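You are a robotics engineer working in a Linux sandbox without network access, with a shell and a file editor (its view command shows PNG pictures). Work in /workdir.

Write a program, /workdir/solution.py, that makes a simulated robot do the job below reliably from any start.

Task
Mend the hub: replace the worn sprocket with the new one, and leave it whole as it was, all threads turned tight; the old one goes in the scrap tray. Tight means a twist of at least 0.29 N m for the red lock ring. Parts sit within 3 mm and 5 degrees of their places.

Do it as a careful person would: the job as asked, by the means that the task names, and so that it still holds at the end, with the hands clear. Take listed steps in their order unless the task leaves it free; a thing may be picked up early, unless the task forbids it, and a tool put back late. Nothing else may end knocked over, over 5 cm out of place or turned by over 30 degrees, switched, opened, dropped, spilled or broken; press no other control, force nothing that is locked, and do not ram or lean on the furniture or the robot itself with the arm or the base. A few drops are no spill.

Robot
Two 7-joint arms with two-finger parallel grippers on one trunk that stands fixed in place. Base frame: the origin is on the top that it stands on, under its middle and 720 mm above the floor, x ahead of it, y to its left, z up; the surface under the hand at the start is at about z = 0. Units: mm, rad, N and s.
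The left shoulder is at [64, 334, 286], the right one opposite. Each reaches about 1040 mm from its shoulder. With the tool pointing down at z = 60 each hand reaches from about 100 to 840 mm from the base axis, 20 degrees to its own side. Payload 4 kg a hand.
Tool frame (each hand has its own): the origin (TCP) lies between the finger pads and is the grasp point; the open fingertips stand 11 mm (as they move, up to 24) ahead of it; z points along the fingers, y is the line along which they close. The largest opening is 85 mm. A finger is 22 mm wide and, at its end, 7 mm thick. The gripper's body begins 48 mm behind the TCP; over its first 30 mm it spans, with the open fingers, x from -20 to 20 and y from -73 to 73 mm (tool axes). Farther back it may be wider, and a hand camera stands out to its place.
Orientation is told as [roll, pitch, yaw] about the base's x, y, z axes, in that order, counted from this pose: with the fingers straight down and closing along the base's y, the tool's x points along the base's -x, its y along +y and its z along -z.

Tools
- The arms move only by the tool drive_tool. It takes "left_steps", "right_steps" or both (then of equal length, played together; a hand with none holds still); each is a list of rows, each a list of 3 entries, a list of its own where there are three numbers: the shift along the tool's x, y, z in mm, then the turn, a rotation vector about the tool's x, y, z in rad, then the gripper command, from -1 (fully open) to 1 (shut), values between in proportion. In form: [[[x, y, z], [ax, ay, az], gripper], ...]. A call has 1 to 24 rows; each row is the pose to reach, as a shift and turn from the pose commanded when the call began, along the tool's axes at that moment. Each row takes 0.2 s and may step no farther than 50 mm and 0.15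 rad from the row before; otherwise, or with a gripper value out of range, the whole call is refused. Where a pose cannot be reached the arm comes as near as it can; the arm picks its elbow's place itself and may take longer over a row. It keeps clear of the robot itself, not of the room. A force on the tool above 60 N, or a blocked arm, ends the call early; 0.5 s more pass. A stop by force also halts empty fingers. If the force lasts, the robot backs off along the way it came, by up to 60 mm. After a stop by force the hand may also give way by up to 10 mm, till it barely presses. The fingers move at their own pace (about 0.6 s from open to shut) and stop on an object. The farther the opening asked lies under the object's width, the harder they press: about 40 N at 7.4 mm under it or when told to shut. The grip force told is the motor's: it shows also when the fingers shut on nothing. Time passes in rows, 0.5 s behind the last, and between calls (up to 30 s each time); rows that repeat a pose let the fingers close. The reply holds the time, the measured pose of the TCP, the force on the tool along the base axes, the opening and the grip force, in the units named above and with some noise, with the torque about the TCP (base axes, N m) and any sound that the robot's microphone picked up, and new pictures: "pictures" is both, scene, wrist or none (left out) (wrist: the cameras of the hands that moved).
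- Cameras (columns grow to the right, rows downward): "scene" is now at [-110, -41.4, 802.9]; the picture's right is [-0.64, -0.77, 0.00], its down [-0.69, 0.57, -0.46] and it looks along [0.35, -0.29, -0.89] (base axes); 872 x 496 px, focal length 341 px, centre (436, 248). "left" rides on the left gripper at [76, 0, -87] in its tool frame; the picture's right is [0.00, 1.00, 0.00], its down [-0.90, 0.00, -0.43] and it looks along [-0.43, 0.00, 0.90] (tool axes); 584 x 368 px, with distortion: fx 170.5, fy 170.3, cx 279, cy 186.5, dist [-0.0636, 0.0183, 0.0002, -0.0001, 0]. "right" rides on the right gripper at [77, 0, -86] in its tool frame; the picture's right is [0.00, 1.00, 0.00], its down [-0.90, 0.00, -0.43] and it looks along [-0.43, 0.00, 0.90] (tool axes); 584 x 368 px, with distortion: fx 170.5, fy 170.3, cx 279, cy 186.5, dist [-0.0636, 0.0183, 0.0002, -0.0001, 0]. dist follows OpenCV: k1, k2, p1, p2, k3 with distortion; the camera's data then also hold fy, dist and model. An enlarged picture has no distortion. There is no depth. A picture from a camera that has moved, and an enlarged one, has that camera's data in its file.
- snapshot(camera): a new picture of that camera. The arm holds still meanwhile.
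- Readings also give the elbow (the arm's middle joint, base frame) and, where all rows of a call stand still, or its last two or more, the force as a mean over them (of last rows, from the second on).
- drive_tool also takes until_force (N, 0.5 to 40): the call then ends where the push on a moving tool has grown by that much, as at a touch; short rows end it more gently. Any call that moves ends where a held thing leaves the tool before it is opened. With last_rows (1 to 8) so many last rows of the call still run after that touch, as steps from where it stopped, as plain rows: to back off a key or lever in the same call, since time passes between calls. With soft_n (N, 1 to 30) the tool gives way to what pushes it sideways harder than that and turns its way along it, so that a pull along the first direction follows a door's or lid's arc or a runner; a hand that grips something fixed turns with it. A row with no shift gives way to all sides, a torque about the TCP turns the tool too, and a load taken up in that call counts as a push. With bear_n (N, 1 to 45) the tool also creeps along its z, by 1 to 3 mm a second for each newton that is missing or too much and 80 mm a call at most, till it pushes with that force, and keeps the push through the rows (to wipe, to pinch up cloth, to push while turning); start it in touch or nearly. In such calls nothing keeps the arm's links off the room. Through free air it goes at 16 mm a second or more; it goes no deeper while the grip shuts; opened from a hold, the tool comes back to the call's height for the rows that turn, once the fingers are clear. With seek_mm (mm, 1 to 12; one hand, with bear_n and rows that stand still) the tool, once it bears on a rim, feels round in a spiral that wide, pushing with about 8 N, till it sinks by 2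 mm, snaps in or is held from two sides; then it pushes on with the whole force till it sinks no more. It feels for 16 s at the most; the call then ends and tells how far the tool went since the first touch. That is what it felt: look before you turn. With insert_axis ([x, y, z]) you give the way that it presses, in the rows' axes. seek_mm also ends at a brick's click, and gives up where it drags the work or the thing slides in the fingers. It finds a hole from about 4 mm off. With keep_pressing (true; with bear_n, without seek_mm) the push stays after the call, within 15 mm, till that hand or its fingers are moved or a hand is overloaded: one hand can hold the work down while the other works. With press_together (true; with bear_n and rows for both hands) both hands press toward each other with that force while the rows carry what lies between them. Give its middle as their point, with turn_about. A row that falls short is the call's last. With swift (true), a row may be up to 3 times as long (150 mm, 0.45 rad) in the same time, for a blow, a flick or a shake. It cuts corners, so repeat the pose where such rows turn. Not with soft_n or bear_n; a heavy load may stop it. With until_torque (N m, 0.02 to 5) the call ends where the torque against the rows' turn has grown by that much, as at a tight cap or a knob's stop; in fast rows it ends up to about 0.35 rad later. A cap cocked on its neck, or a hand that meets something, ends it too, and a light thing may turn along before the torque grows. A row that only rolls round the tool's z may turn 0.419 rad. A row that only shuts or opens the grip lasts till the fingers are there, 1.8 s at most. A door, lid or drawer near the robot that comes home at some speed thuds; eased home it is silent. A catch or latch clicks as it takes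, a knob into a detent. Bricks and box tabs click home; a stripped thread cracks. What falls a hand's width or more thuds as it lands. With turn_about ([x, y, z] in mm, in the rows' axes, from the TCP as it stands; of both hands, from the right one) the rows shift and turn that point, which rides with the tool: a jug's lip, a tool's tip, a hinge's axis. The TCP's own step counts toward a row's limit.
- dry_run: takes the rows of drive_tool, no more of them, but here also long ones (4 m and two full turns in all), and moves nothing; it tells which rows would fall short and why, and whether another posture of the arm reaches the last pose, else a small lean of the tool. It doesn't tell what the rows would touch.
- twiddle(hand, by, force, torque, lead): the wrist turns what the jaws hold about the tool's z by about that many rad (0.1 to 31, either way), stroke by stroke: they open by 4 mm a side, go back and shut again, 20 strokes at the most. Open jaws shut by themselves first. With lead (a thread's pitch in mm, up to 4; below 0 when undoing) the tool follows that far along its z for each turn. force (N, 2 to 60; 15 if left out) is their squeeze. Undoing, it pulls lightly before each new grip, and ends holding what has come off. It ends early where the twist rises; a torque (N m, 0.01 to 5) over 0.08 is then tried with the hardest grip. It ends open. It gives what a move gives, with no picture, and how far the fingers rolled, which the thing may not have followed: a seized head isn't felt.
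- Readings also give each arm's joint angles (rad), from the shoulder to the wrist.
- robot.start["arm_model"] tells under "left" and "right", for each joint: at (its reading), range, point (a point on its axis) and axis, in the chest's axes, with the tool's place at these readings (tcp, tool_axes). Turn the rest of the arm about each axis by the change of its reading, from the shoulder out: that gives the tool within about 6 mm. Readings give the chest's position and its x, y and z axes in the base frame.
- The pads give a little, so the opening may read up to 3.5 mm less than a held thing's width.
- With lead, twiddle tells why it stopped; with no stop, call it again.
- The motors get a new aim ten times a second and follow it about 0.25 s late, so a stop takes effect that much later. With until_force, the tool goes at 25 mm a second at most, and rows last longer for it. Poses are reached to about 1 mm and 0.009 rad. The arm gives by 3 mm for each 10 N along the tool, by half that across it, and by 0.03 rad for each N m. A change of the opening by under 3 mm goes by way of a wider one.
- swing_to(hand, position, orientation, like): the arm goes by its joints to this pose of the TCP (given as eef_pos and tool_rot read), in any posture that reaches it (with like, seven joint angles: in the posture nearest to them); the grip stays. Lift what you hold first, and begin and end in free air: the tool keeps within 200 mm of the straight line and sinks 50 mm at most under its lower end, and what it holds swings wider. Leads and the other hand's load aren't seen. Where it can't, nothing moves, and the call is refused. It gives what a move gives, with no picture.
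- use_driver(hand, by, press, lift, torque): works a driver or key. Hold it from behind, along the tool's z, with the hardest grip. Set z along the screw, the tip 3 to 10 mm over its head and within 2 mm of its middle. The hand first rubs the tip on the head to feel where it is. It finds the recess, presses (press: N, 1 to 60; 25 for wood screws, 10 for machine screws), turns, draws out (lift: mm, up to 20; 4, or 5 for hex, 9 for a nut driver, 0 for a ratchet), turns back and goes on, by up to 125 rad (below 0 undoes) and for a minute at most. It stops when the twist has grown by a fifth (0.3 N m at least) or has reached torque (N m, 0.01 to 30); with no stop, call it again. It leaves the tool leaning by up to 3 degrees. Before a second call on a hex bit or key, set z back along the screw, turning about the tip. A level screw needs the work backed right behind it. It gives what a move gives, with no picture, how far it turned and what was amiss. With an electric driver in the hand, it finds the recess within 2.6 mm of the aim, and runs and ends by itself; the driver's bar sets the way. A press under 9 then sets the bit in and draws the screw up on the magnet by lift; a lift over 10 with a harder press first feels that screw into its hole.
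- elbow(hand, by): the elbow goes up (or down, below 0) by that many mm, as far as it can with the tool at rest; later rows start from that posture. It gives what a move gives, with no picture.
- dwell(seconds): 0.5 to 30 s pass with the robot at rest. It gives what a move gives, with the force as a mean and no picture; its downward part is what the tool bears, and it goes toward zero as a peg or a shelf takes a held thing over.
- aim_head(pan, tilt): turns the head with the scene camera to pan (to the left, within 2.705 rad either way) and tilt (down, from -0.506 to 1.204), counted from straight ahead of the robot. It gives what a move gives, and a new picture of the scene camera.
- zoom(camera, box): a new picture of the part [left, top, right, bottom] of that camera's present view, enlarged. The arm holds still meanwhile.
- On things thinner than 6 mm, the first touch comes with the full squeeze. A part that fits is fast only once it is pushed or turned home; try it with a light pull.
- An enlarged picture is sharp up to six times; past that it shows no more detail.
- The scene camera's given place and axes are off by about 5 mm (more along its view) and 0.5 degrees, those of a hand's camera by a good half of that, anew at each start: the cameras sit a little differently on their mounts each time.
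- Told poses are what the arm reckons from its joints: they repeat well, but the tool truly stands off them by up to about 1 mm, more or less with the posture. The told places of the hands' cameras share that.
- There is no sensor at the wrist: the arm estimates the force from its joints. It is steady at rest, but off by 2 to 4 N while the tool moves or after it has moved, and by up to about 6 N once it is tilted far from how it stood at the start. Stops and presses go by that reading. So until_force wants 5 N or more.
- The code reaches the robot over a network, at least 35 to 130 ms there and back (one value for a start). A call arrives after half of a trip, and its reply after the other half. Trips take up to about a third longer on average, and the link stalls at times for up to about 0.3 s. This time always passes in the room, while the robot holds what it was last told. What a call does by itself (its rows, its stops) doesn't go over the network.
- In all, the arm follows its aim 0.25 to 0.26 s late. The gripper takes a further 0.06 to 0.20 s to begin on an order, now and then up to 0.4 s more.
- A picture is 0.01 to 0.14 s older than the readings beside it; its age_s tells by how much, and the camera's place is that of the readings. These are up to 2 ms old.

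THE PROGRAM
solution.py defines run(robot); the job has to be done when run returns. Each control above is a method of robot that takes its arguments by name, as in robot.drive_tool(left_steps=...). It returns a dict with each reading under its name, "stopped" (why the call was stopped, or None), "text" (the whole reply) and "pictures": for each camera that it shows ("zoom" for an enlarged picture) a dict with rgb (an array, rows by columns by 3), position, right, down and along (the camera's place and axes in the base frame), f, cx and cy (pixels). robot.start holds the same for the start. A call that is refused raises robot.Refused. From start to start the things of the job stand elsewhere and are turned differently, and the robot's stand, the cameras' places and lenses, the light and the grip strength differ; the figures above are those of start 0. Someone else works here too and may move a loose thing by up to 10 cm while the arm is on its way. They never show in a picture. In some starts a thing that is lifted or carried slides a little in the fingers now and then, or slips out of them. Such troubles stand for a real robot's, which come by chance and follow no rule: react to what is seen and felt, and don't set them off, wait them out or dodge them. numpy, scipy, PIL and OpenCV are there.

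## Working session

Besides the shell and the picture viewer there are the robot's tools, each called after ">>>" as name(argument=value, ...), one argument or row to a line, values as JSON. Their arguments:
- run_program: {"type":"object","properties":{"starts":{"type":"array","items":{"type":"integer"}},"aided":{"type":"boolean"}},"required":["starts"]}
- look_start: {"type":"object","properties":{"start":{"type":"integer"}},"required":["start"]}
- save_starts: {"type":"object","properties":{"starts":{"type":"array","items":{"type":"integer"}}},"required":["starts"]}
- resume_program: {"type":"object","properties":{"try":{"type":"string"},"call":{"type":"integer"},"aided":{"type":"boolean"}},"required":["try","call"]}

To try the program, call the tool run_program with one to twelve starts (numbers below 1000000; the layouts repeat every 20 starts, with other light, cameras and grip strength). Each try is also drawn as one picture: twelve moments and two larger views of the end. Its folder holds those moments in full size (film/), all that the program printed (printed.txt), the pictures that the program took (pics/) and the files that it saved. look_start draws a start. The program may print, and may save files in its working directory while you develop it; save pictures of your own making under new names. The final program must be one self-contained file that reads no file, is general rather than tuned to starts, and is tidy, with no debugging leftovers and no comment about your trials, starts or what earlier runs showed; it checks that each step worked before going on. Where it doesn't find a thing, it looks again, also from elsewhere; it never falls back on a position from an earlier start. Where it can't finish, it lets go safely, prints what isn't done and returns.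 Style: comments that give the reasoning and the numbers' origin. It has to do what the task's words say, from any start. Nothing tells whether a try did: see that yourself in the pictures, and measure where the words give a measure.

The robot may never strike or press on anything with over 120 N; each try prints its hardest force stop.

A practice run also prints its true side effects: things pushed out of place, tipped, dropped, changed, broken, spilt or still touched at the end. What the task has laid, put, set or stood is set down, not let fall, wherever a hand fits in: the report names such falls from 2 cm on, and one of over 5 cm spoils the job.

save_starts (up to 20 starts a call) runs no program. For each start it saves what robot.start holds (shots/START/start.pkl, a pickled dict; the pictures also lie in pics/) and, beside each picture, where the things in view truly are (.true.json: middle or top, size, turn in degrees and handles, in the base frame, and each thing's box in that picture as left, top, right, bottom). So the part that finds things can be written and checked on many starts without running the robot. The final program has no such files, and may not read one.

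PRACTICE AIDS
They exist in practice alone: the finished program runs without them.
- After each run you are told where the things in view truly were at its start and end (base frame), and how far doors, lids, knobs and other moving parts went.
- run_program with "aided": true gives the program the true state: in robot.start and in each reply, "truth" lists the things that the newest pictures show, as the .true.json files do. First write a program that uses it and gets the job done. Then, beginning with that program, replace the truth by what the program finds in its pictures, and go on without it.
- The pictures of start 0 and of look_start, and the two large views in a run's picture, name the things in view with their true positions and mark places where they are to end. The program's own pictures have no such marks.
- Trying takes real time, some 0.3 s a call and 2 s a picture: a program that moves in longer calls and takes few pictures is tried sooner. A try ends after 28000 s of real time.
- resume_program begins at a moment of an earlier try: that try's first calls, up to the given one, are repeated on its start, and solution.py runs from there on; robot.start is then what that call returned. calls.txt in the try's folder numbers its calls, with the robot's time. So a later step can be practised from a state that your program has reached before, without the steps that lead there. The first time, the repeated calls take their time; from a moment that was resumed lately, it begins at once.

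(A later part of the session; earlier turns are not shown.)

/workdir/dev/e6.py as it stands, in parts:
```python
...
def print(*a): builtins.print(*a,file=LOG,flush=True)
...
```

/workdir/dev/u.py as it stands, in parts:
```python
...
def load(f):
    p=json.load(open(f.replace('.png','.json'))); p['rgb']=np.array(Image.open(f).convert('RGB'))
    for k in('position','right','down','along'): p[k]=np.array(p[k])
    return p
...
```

```bash
cd /workdir; cat dev/e6.py; cat dev/k1.py; cat dev/u.py; cat dev/view.py
```

```text
import builtins
LOG=open('log.txt','w')
def print(*a): builtins.print(*a,file=LOG,flush=True)
def tr(b,name,tag=''):
    r=b.call('snapshot',camera='left')
    for t in r['truth']:
        if t['name']==name and 'centre' in t:
            print('    ',tag,name,t['centre'],t['yaw'],t['tilt']); return t
    print('    ',tag,name,'not seen')
def wp(C,deg,z,r,w):
    R=wedge(deg); return np.array([C[0],C[1],z])-dirv(deg)*r-R[:,2]*tip(w)+R[:,0]*11,R
def run(robot):
    b=Bot(robot); h='left'
    T={t['name']:t for t in robot.start['truth'] if 'centre' in t}
    H=np.array(T['red lock ring']['centre']); H[2]=0; Y=np.array(T['scrap tray']['centre'])
    tg={}
    for k in SH:
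        p,R=b.pose(k); v=p-SH[k]; v[2]=0
        q=SH[k]+unit(v)*260; q[2]=480; tg[k]=(q,R)
    b.move(tg,step=50)
    b.call('snapshot',camera='scene')
    def swing(p,R,a3=0):
        q=ik(h,p[None],R[None],a3,1)[0]; t=b.s['time']; q0=np.array(b.s[h+'_joint angles'])
        b.swing(h,p,R,like=q.tolist()); print('swing',q0,q,b.s[h+'_joint angles'],b.s['time']-t)
    def exact(p,R,**k):
        for i in range(3):
            b.go(h,p,R,**k)
            if np.linalg.norm(b.pose(h)[0]-p)<0.4: break
    q=ik(h,(H+Z*93)[None],down(0)[None],0,1)[0]; y0=q[6]
    y0=-y0 if abs(ik(h,(H+Z*93)[None],down(-y0)[None],0,1)[0][6])<.1 else y0
    swing(H+Z*200,down(y0))
    b.zoom_at(h,H+Z*71,75)
    S=4.4
    b.g[h]=gcmd(70); roll(b,h,S/2,step=.4); b.zoom_at(h,H+Z*71,75)
    z=93.5
    for s in range(8):
        exact(H+Z*z,down(y0-S/2)); b.grip(h,48,2); b.show(h,'gripped')
        if s==0:
            for i in range(4): roll(b,h,-0.03,step=0.015); b.show(h,'break')
        roll(b,h,-S+(0.12 if s==0 else 0),-1.5*S/6.283,step=.4); z+=1.5*S/6.283; b.show(h); print(b.s[h+'_joint angles'])
        if s>=4:
            z0=b.pose(h)[0][2]
            b.call('drive_tool',left_steps=[[[0,0,-1.5],[0,0,0],b.g[h]],[[0,0,-3],[0,0,0],b.g[h]]]); b.show(h,'pull')
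            if b.pose(h)[0][2]>z0+1.5: break
            b.call('drive_tool',left_steps=[[[0,0,3],[0,0,0],b.g[h]]])
        b.grip(h,66,1); roll(b,h,S,step=.41)
    b.shift({h:[0,0,30]},step=8); t=tr(b,'red lock ring','off'); b.zoom_at(h,H+Z*100,70)
    dz=b.pose(h)[0][2]-t['centre'][2]
    roll(b,h,S/2,step=.4)
    RP=H+[-170,170,0]
    b.go(h,RP+Z*130,down(y0)); b.go(h,RP+Z*(8+dz+8),down(y0)); b.go(h,RP+Z*(8+dz-4),down(y0),step=2,until_force=6); b.show(h,'ring down')
    b.grip(h,80,1); b.shift({h:[0,0,150]},step=50); tr(b,'red lock ring')
    def pick(name,C,deg,top,r,w0,w1,hd):
        b.g[h]=gcmd(w0)
        exact(*wp(C,deg,top+25,r,w0)); b.zoom_at(h,np.r_[C[:2],top],100)
        exact(*wp(C,deg,top-hd,r,w1),step=8); b.show(h,'in')
        b.grip(h,0,2); b.show(h,'shut'); b.zoom_at(h,np.r_[C[:2],top],110)
        p,R=wp(C,deg,112,r,w1); b.go(h,p,R,step=4); b.show(h,'up'); tr(b,name,'up'); b.zoom_at(h,np.r_[C[:2],117],110)
    def place(name,C,deg,top,r,w0,w1,hd,hub=False):
        b.go(h,*wp(C,deg,112,r,w1),step=20,astep=.07); b.show(h,'over'); tr(b,name,'over')
        if hub:
            exact(*wp(C,deg,top+28,r,w1),step=6); b.zoom_at(h,np.r_[C[:2],90],60); tr(b,name,'hover')
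        else: b.go(h,*wp(C,deg,top+10,r,w1),step=15)
        b.go(h,*wp(C,deg,top-hd+0.5,r,w1),step=2,until_force=6); b.show(h,'down'); tr(b,name,'down')
        b.grip(h,w0,1); b.go(h,*wp(C,deg,top+40,r,w0),step=15); tr(b,name,'left'); b.zoom_at(h,np.r_[C[:2],top],100)
        b.go(h,*wp(C,deg,130,r,w0),step=50)
    G=(28,82,74.5,5.5); K=(25.8,77,70.5,5.)
    swing(*wp(H,-60,140,28,82))
    GP=H+[30,215,0]
    pick('black chain guard',H,-60,71,*G); place('black chain guard',GP,-40,9,*G)
    b.go(h,*wp(H,-60,130,26,77),step=50)
    pick('worn sprocket',H,-60,62,*K); place('worn sprocket',Y,-120,9,*K)
    b.go(h,*wp(H,-60,130,26,77),step=50); b.zoom_at(h,H+Z*70,45)
    b.go(h,*wp(H-dirv(-60)*60,-60,80,26,77),step=50); b.zoom_at(h,H+Z*70,55)
    b.go(h,*wp(H,-60,130,26,77),step=50)
    t=tr(b,'new sprocket') or T['new sprocket']; N=np.array(t['centre']); d=(t['yaw']+70)%60-70
    b.go(h,*wp(N,d,130,26,77),step=50); t=tr(b,'new sprocket'); N=np.array(t['centre']); d=(t['yaw']+70)%60-70
    pick('new sprocket',N,d,23,*K); place('new sprocket',H,-60,62,*K,hub=True)
    b.go(h,*wp(GP,-40,130,26,77),step=50); t=tr(b,'black chain guard'); d=(t['yaw']+70)%60-70
    pick('black chain guard',np.array(t['centre']),d,9,*G); place('black chain guard',H,-60,71,*G,hub=True)
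    b.g[h]=gcmd(80); swing(RP+Z*150,down(y0)); t=tr(b,'red lock ring'); RP=np.array(t['centre']); RP[2]=0
    exact(RP+Z*70,down(y0)); b.zoom_at(h,RP+Z*16,50)
    exact(RP+Z*22.5,down(y0)); b.grip(h,48,2); b.show(h,'ring'); b.zoom_at(h,RP+Z*16,60)
    b.go(h,RP+Z*135,down(y0)); b.go(h,H+Z*135,down(y0)); roll(b,h,-S/2,step=.4); exact(H+Z*125,down(y0+S/2)); b.zoom_at(h,H+Z*90,80); tr(b,'red lock ring')
    exact(H+Z*109,down(y0+S/2),step=8)
    b.go(h,H+Z*92,down(y0+S/2),step=2,until_force=6); b.show(h,'on thread'); tr(b,'red lock ring')
    z=b.pose(h)[0][2]
    for s in range(9):
        r=roll(b,h,S,1.5*S/6.283,step=.3,until_torque=0.3); b.show(h,'in'); tr(b,'red lock ring')
        if r['stopped']: break
        z-=1.5*S/6.283
        b.grip(h,66,1); roll(b,h,-S,step=.41); exact(H+Z*z,down(y0+S/2)); b.grip(h,52.5,2); b.show(h,'gripped')
    b.call('dwell',seconds=1); b.show(h,'dwell')
    b.grip(h,66,1); b.call('dwell',seconds=1); b.show(h,'open'); roll(b,h,-0.5); b.grip(h,0,2); b.call('dwell',seconds=1); b.show(h,'regrip')
    for i in range(12):
        roll(b,h,0.01); b.show(h,'tighten'); tr(b,'red lock ring')
        if b.s[h+'_wrist_torque'][2]>0.8: break
    b.grip(h,80,1); b.shift({h:[0,0,100]})
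from u import *
import pickle,itertools
L1,L2,L3=420.8,314.3,309.5
SG={'left':np.array([-1,1,1,1,1,1,1.]),'right':np.array([1,1,-1,1,-1,1,-1.])}
LIM=np.array([3.05,2.2,3.05,2.53,3.05,2.04,3.05])
def rot(ax,a):
    return Rot.from_rotvec(np.outer(a,np.eye(3)[ax])).as_matrix()
def fk(h,q):
    a=q*SG[h]
    A=rot(2,a[:,0])@rot(1,a[:,1]); E=SH[h]+L1*A[:,:,2]
    A=A@rot(2,a[:,2])@rot(1,a[:,3]); W=E+L2*A[:,:,2]
    A=A@rot(2,a[:,4])@rot(1,a[:,5])@rot(2,a[:,6]+np.pi)
    return E,W,W+L3*A[:,:,2],A
def ik(h,p,R,a3,flip):
    w=p-L3*R[:,:,2]-SH[h]
    c=((w*w).sum(1)-L1**2-L2**2)/(2*L1*L2); a4=np.arccos(np.clip(c,-1,1))
    vx,vy,vz=L2*np.sin(a4)*np.cos(a3),L2*np.sin(a4)*np.sin(a3),L1+L2*np.cos(a4)
    x=np.sqrt(np.maximum(w[:,0]**2+w[:,1]**2-vy**2,0))
    a1=np.arctan2(w[:,1],w[:,0])-np.arctan2(vy,x); a2=np.arctan2(x,w[:,2])-np.arctan2(vx,vz)
    a3=a3+0*a1
    A=rot(2,a1)@rot(1,a2)@rot(2,a3)@rot(1,a4)
    M=A.transpose(0,2,1)@R@Rz(np.pi)
    a5=np.arctan2(flip*M[:,1,2],flip*M[:,0,2]); a6=flip*np.arccos(np.clip(M[:,2,2],-1,1)); a7=np.arctan2(flip*M[:,2,1],-flip*M[:,2,0])
    q=np.stack([a1,a2,a3,a4,a5,a6,a7],1)*SG[h]
    return np.unwrap((q+np.pi)%(2*np.pi)-np.pi,axis=0)
HAND=np.array([[0,50,-55,23],[0,-50,-55,23],[0,0,-85,38],[0,0,-125,42],[0,0,-170,47],[0,0,-215,47],[0,0,-260,50],[76,0,-95,25],[50,25,-155,30],[50,-25,-155,30]],float)
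def balls(h,q):
    E,W,p,R=fk(h,q); t=np.linspace(0,1,6)[None,:,None]
    c=np.concatenate([p[:,None]+HAND[:,:3]@R.transpose(0,2,1),W[:,None]+t*(E-W)[:,None],E[:,None]+t[:,1:]*(SH[h]-E)[:,None]],1)
    return c,np.r_[HAND[:,3],[52]*11]
def clear(h,q,W):
    c,r=balls(h,q); out={}
    for n,(x,y,rad,top) in W['posts'].items():
        d=np.hypot(np.maximum(np.hypot(c[...,0]-x,c[...,1]-y)-rad,0),np.maximum(c[...,2]-top,0))-r
        if n==h: d=d[:,:11]
        out[n]=d.min()
    C,yaw=W['leaf']; l=(c-C)@Rz(yaw)
    d=np.hypot(np.hypot(np.maximum(abs(l[...,0])-210,0),np.maximum(-l[...,1]-97,0)+np.maximum(l[...,1]-250,0)),np.maximum(c[...,2]-270,0))-r
    out['leaf']=d.min()
    oc,orad=W['other'][h]
    out['arm']=(np.linalg.norm(c[:,:,None]-oc,axis=-1)-r[:,None]-orad).min()
    m=np.linspace([0,0,90],[-130,0,780],12)
    out['mast']=(np.linalg.norm(c[:,:,None]-m,axis=-1)-r[:,None]-35).min()
    k=min(out,key=out.get); return out[k],k
def margin(q):
    return min((LIM-abs(q)).min(),q[:,3].min()-0.2,abs(q[:,5]).min())
def wp(C,deg,z,tilt=45):
    R=wedge(deg,tilt); return np.array([C[0],C[1],z])-dirv(deg)*26-R[:,2]*16+R[:,0]*11,R
def best(h,poses,W):
    p=np.array([a for a,b in poses]); R=np.array([b for a,b in poses]); res=[]
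    for a3 in (0,.5,-.5,1,-1):
        for f in (1,-1):
            q=ik(h,p,R,a3,f); m=margin(q)
            if m<0.05: continue
            c,k=clear(h,q,W); res.append((min(m/0.3,c/40,1)-0.05*abs(a3),round(m,2),round(c),k,a3,f))
    return max(res) if res else (-9,)
def world(i):
    s=pickle.load(open(f'../shots/{i}/start.pkl','rb'))
    T={t['name']:t for t in json.load(open(f'../shots/{i}/pics/000_scene.true.json'))['things'] if 'centre' in t}
    lf=T.get('leaflet',{'centre':[600,-280,0],'yaw':180})
    W={'leaf':(np.array(lf['centre']),math.radians(lf['yaw'])),'other':{},'posts':{'left':(60,330,55,286),'right':(60,-330,55,286),'foot':(0,0,70,95)}}
    for h,o in(('left','right'),('right','left')):
        v=np.array(s[o+'_eef_pos'])-SH[o]; v[2]=0; p=SH[o]+unit(v)*260; p[2]=480
        c,r=balls(o,ik(o,p[None],R0[None],0,1)); W['other'][h]=(c[0],r)
    return T,W
if __name__=='__main__':
  for i in range(20):
    T,W=world(i); H=np.array(T['red lock ring']['centre']); N=np.array(T['new sprocket']['centre']); Y=np.array(T['scrap tray']['centre'])
    hy=T['red lock ring']['yaw']; ny=T['new sprocket']['yaw']
    print(i,H[:2],N[:2])
    for h in SH:
        o=[]
        v=max(best(h,[(np.array([H[0],H[1],z]),down(y)) for z in (93,150)],W) for y in (0,1.5,3,-1.5))
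        for nm,C,y0,z0,z1 in(('hub',H,hy,55,110),('new',N,ny,18,110),('tray',Y,0,5,110)):
            W['posts'].pop('hub',0)
            if nm!='hub': W['posts']['hub']=(H[0],H[1],45,85)
            ok=[]
            for k in range(6):
                d=(y0+60*k+180)%360-180; b=best(h,[wp(C,d,z0),wp(C,d,z1)],W)
                if b[0]>0.3: ok.append('%d(%.1f)'%(d,b[0]))
            o.append(nm+' '+' '.join(ok))
        W['posts'].pop('hub',0)
        print('   ',h[0],'vert %.1f'%v[0],' | '.join(o))
import json,sys
sys.path.insert(0,'/workdir/dev')
from lib import *
from PIL import Image
def load(f):
    p=json.load(open(f.replace('.png','.json'))); p['rgb']=np.array(Image.open(f).convert('RGB'))
    for k in('position','right','down','along'): p[k]=np.array(p[k])
    return p
def rect(pic,c,z,half,res):
    a=np.arange(-half,half+1e-6,res); X,Y=np.meshgrid(a,a)
    P=np.stack([c[0]+X,c[1]-Y,np.full_like(X,z)],-1)
    uv=project(pic,P).astype(np.float32)
    return cv2.remap(pic['rgb'],uv[...,0]-.5,uv[...,1]-.5,cv2.INTER_CUBIC)
import sys,glob
from PIL import Image
out=sys.argv[1]; cols=int(sys.argv[2]); fs=sys.argv[3:]
import os
if os.path.exists(out): os.remove(out)
ims=[Image.open(f) for f in fs]
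w=max(i.width for i in ims); h=max(i.height for i in ims)
M=Image.new('RGB',(w*cols,h*((len(ims)+cols-1)//cols)))
for j,im in enumerate(ims): M.paste(im,(w*(j%cols),h*(j//cols)))
if M.width>1800: M=M.resize((1800,int(M.height*1800/M.width)),Image.LANCZOS)
M.save(out)
```

```bash
cd /workdir; ls runs/009_start1/pics | tr '\n' ' '; cd runs/009_start1/pics; python ../../../dev/view.py /tmp/a.png 3 $(ls *zoom*.png | head -12); python ../../../dev/view.py /tmp/b.png 3 $(ls *zoom*.png | tail -n +13)
```

```text
000_left.json 000_left.png 000_right.json 000_right.png 000_scene.json 000_scene.png 002_scene.json 002_scene.png 005_left.json 005_left.png 006_zoom.json 006_zoom.png 008_left.json 008_left.png 009_zoom.json 009_zoom.png 071_left.json 071_left.png 072_left.json 072_left.png 073_zoom.json 073_zoom.png 082_left.json 082_left.png 088_left.json 088_left.png 089_zoom.json 089_zoom.png 095_left.json 095_left.png 096_zoom.json 096_zoom.png 098_left.json 098_left.png 099_left.json 099_left.png 100_zoom.json 100_zoom.png 103_left.json 103_left.png 106_left.json 106_left.png 110_left.json 110_left.png 111_left.json 111_left.png 112_zoom.json 112_zoom.png 118_left.json 118_left.png 119_zoom.json 119_zoom.png 125_left.json 125_left.png 126_zoom.json 126_zoom.png 128_left.json 128_left.png 129_left.json 129_left.png 131_zoom.json 131_zoom.png 133_left.json 133_left.png 136_left.json 136_left.png 140_left.json 140_left.png 141_left.json 141_left.png 142_zoom.json 142_zoom.png 145_left.json 145_left.png 146_zoom.json 146_zoom.png 148_left.json 148_left.png 149_zoom.json 149_zoom.png 152_left.json 152_left.png 154_left.json 154_left.png 158_left.json 158_left.png 159_zoom.json 159_zoom.png 165_left.json 165_left.png 166_zoom.json 166_zoom.png 168_left.json 168_left.png 169_left.json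 169_left.png 170_zoom.json 170_zoom.png 172_left.json 172_left.png 177_left.json 177_left.png 178_zoom.json 178_zoom.png 179_left.json 179_left.png 181_left.json 181_left.png 184_left.json 184_left.png 185_left.json 185_left.png 186_zoom.json 186_zoom.png 190_left.json 190_left.png 194_left.json 194_left.png 195_zoom.json 195_zoom.png 200_left.json 200_left.png 201_zoom.json 201_zoom.png 204_left.json 204_left.png 205_left.json 205_left.png 206_zoom.json 206_zoom.png 208_left.json 208_left.png 213_left.json 213_left.png 214_zoom.json 214_zoom.png 215_left.json 215_left.png 217_left.json 217_left.png 220_left.json 220_left.png 221_left.json 221_left.png 222_zoom.json 222_zoom.png 226_left.json 226_left.png 230_left.json 230_left.png 231_zoom.json 231_zoom.png 236_left.json 236_left.png 237_zoom.json 237_zoom.png 245_left.json 245_left.png 246_zoom.json 246_zoom.png 247_left.json 247_left.png 252_left.json 252_left.png 254_left.json 254_left.png 263_left.json 263_left.png 272_left.json 272_left.png 281_left.json 281_left.png 290_left.json 290_left.png 299_left.json 299_left.png 307_left.json 307_left.png 316_left.json 316_left.png 318_left.json 318_left.png 320_left.json 320_left.png 322_left.json 322_left.png 324_left.json 324_left.png 326_left.json 326_left.png 328_left.json 328_left.png 330_left.json 330_left.png 332_left.json 332_left.png 334_left.json 334_left.png 
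```

View /tmp/a.png

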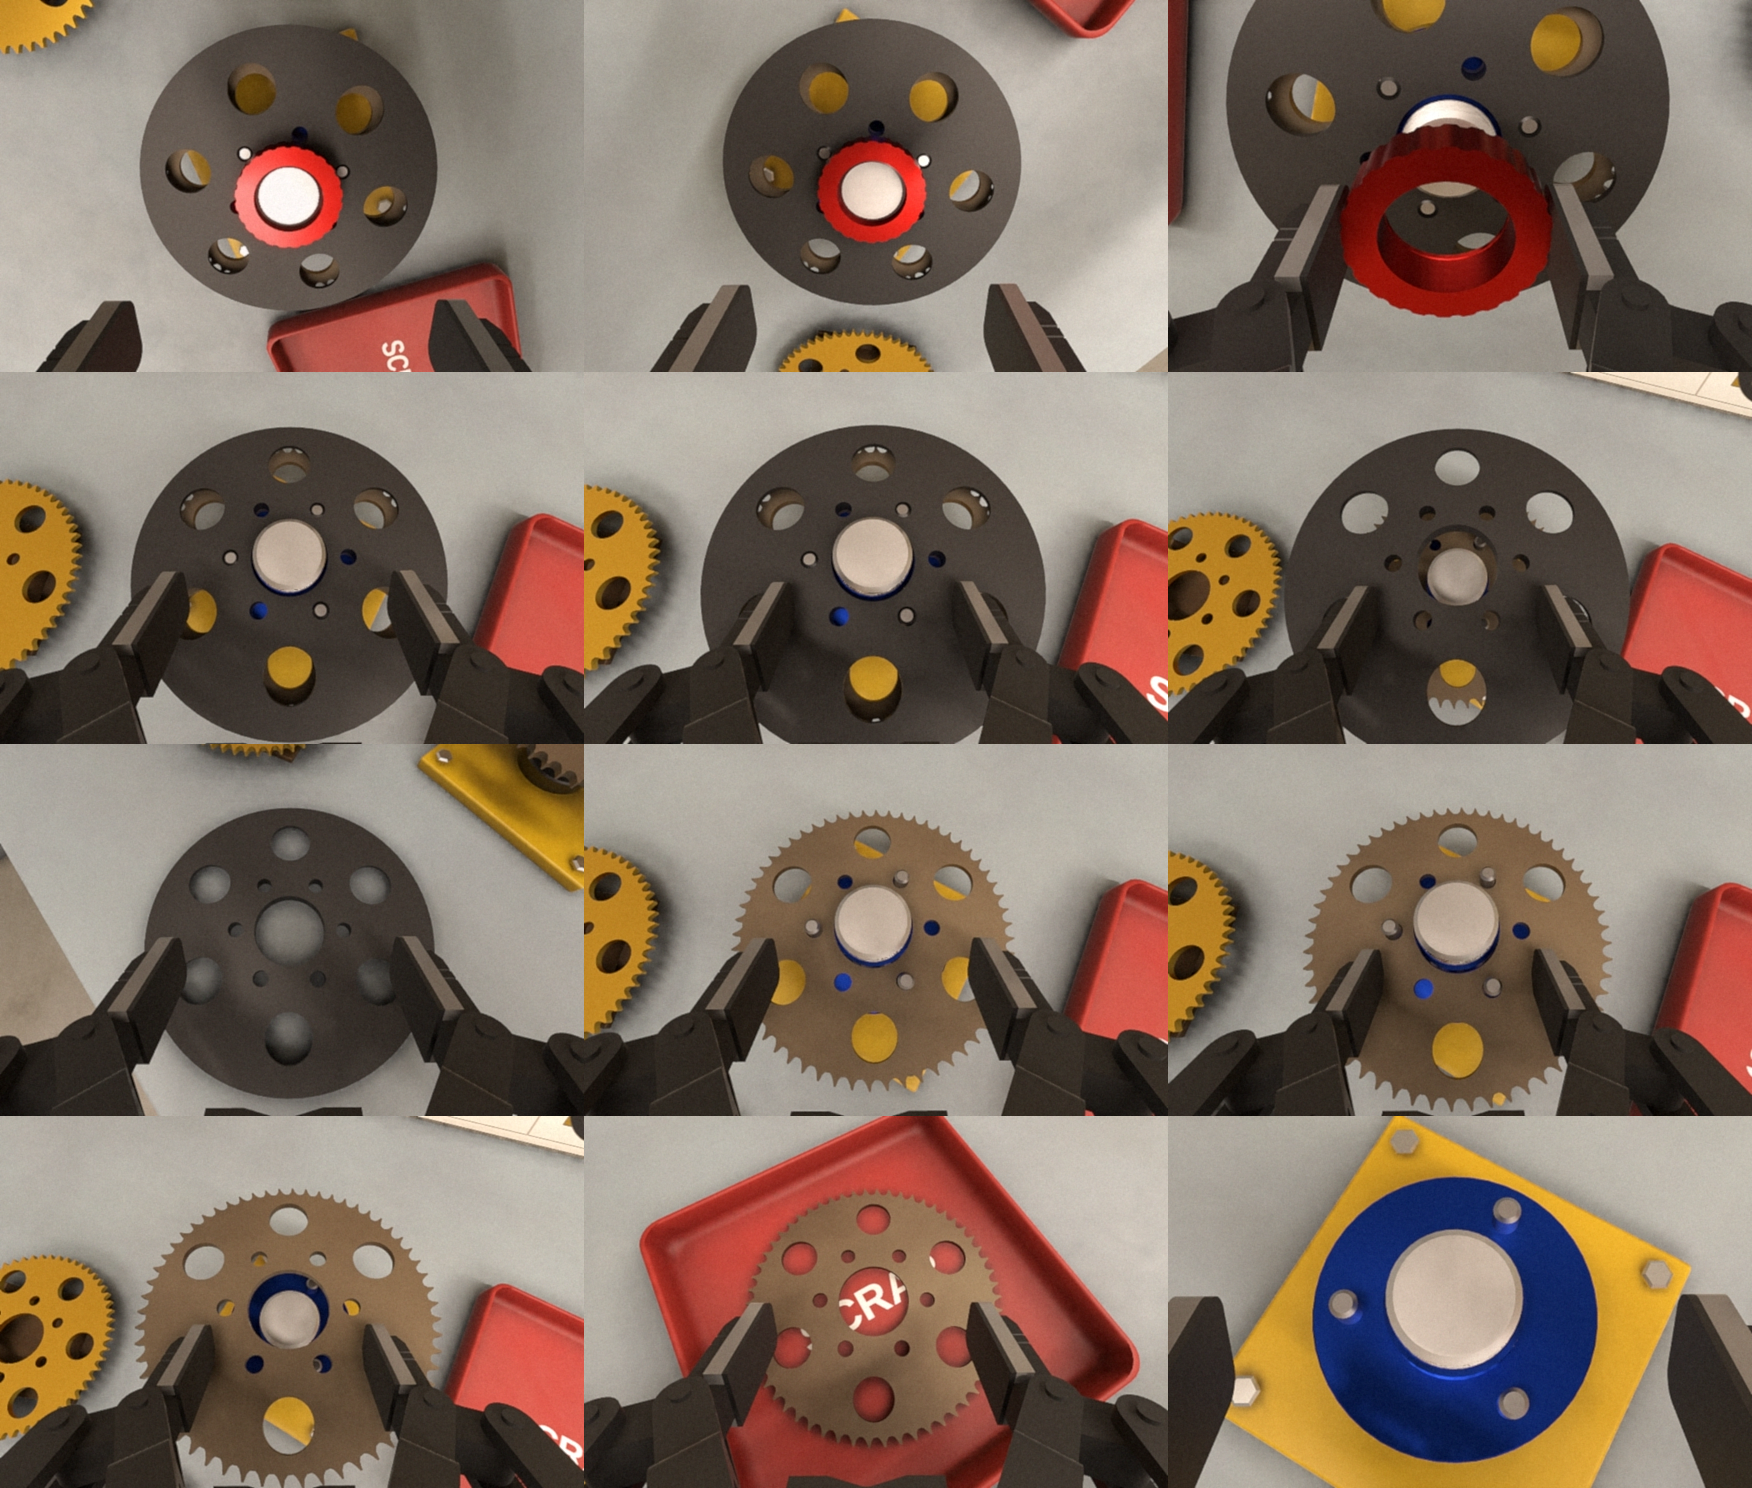

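View /tmp/b.png

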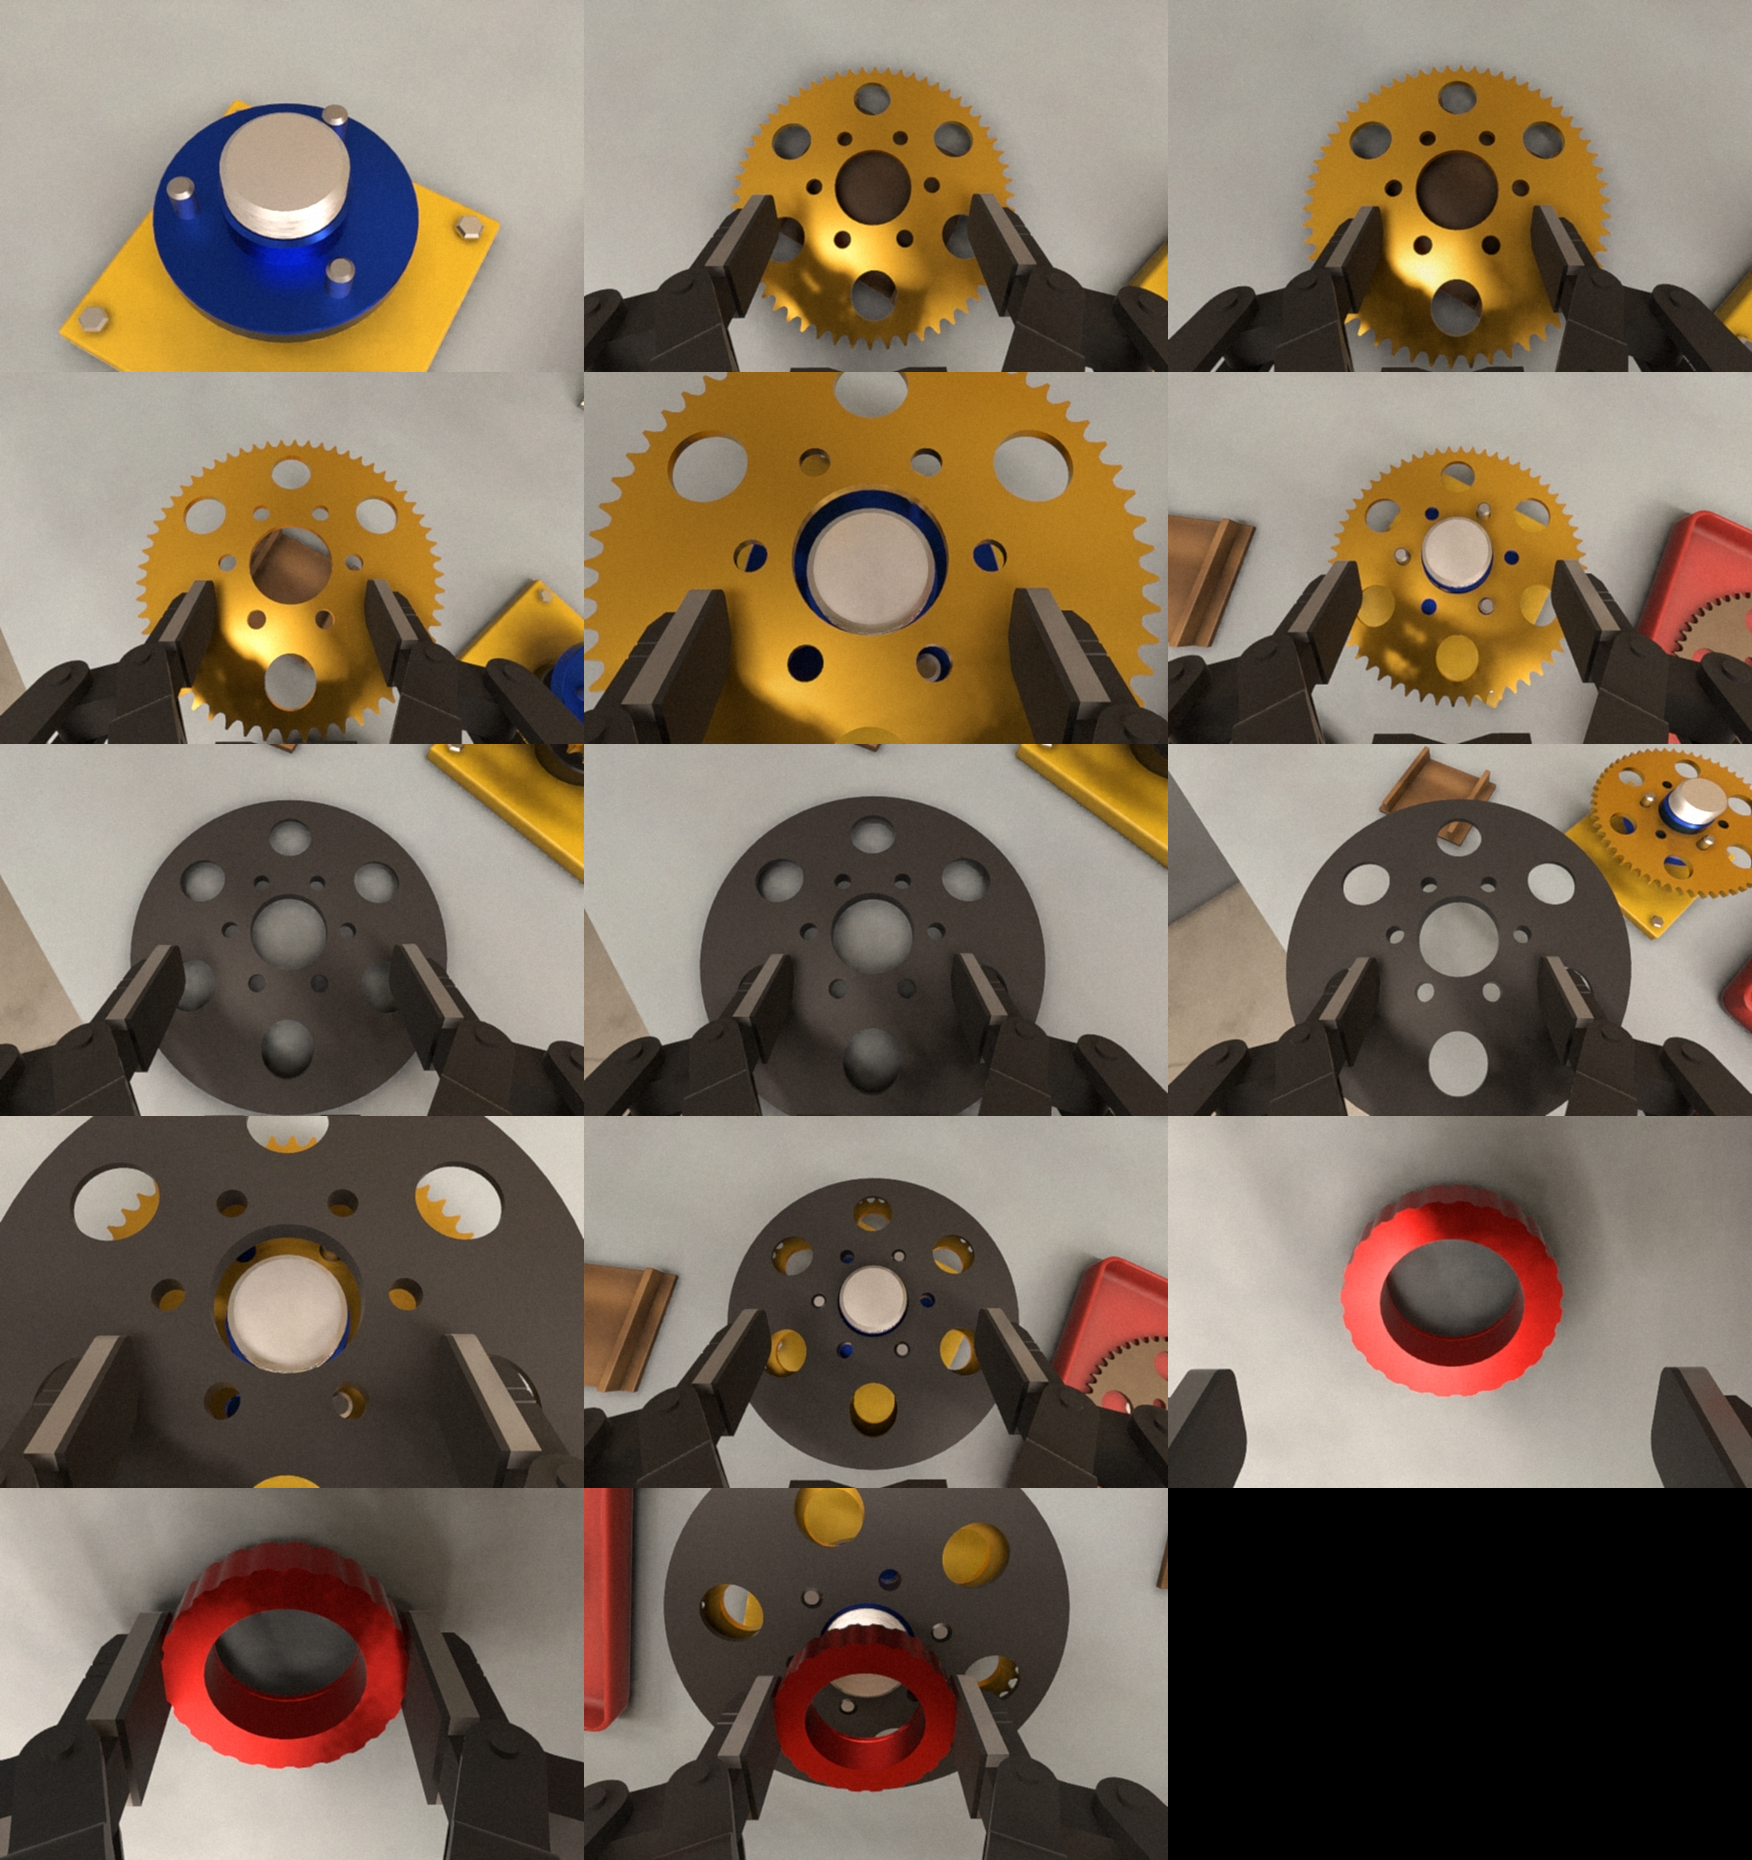

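```bash
cd /workdir; python dev/view.py /tmp/a.png 2 $(for i in 0 2 3 5 8 9; do echo shots/$i/pics/000_scene.png; done); cat shots/5/pics/000_scene.true.json | python -c "
import json,sys
d=json.load(sys.stdin)
for k,v in d.items():
    if k!='things': print(k,v)
for t in d['things']: print(t)"; cat runs/009_start1/pics/089_zoom.json; cat runs/009_start1/pics/088_left.json; ls runs/008_start5/pics
```

```text
time_s 0.0
{'name': 'new sprocket', 'centre': [374.0, 547.0, 21.0], 'size': [147.0, 147.0, 4.0], 'yaw': -156.0, 'tilt': 0, 'foot_top_z': [19.0, 23.0], 'box': [345, 161, 390, 197]}
{'name': 'black chain guard', 'centre': [290.0, 346.0, 67.0], 'size': [164.0, 164.0, 9.0], 'yaw': -135.0, 'tilt': 0, 'foot_top_z': [62.0, 71.0], 'box': [378, 189, 434, 237]}
{'name': 'red lock ring', 'centre': [290.0, 346.0, 79.0], 'size': [56.0, 56.0, 16.0], 'yaw': -135.0, 'tilt': 0, 'foot_top_z': [71.0, 87.0], 'box': [396, 201, 415, 219]}
{'name': 'worn sprocket', 'centre': [290.0, 346.0, 60.0], 'size': [147.0, 147.0, 4.0], 'yaw': -135.0, 'tilt': 0, 'foot_top_z': [58.0, 62.0], 'box': [383, 194, 429, 231]}
{'name': 'scrap tray', 'top': [148.0, 163.0, 4.0], 'size': [188.0, 188.0], 'yaw': -135.0}
{'name': 'leaflet', 'centre': [539.0, 255.0, 133.0], 'size': [420.0, 193.0, 265.0], 'yaw': -134.0, 'tilt': 0, 'foot_top_z': [0.0, 265.0], 'box': [423, 61, 525, 238]}
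{'name': 'scrap tray', 'centre': [148.0, 163.0, 13.0], 'size': [200.0, 200.0, 25.0], 'yaw': -135.0, 'tilt': 0, 'foot_top_z': [0.0, 25.0], 'box': [397, 246, 486, 333]}
{'name': 'sprocket rest', 'centre': [374.0, 547.0, 10.0], 'size': [100.0, 90.0, 19.0], 'yaw': -156.0, 'tilt': 0, 'foot_top_z': [0.0, 19.0], 'box': [354, 170, 384, 195]}
{"position": [581.0, 172.1, 228.0], "right": [-0.8664, -0.4994, 0.0037], "down": [-0.4719, 0.8162, -0.3335], "along": [0.1635, -0.2907, -0.9427], "f": 296.8, "cx": 293.8, "cy": 152.2, "age_s": 0.024}{"position": [581.0, 172.1, 228.0], "right": [-0.8664, -0.4995, 0.0038], "down": [-0.472, 0.8161, -0.3336], "along": [0.1635, -0.2908, -0.9427], "f": 170.5, "cx": 279.0, "cy": 186.5, "fy": 170.3, "dist": [-0.0636, 0.0183, 0.0002, -0.0001, 0], "model": "radial", "age_s": 0.021}000_left.json
000_left.png
000_right.json
000_right.png
000_scene.json
000_scene.png
002_scene.json
002_scene.png
003_scene.json
003_scene.png
004_scene.json
004_scene.png
005_left.json
005_left.png
006_right.json
006_right.png
```

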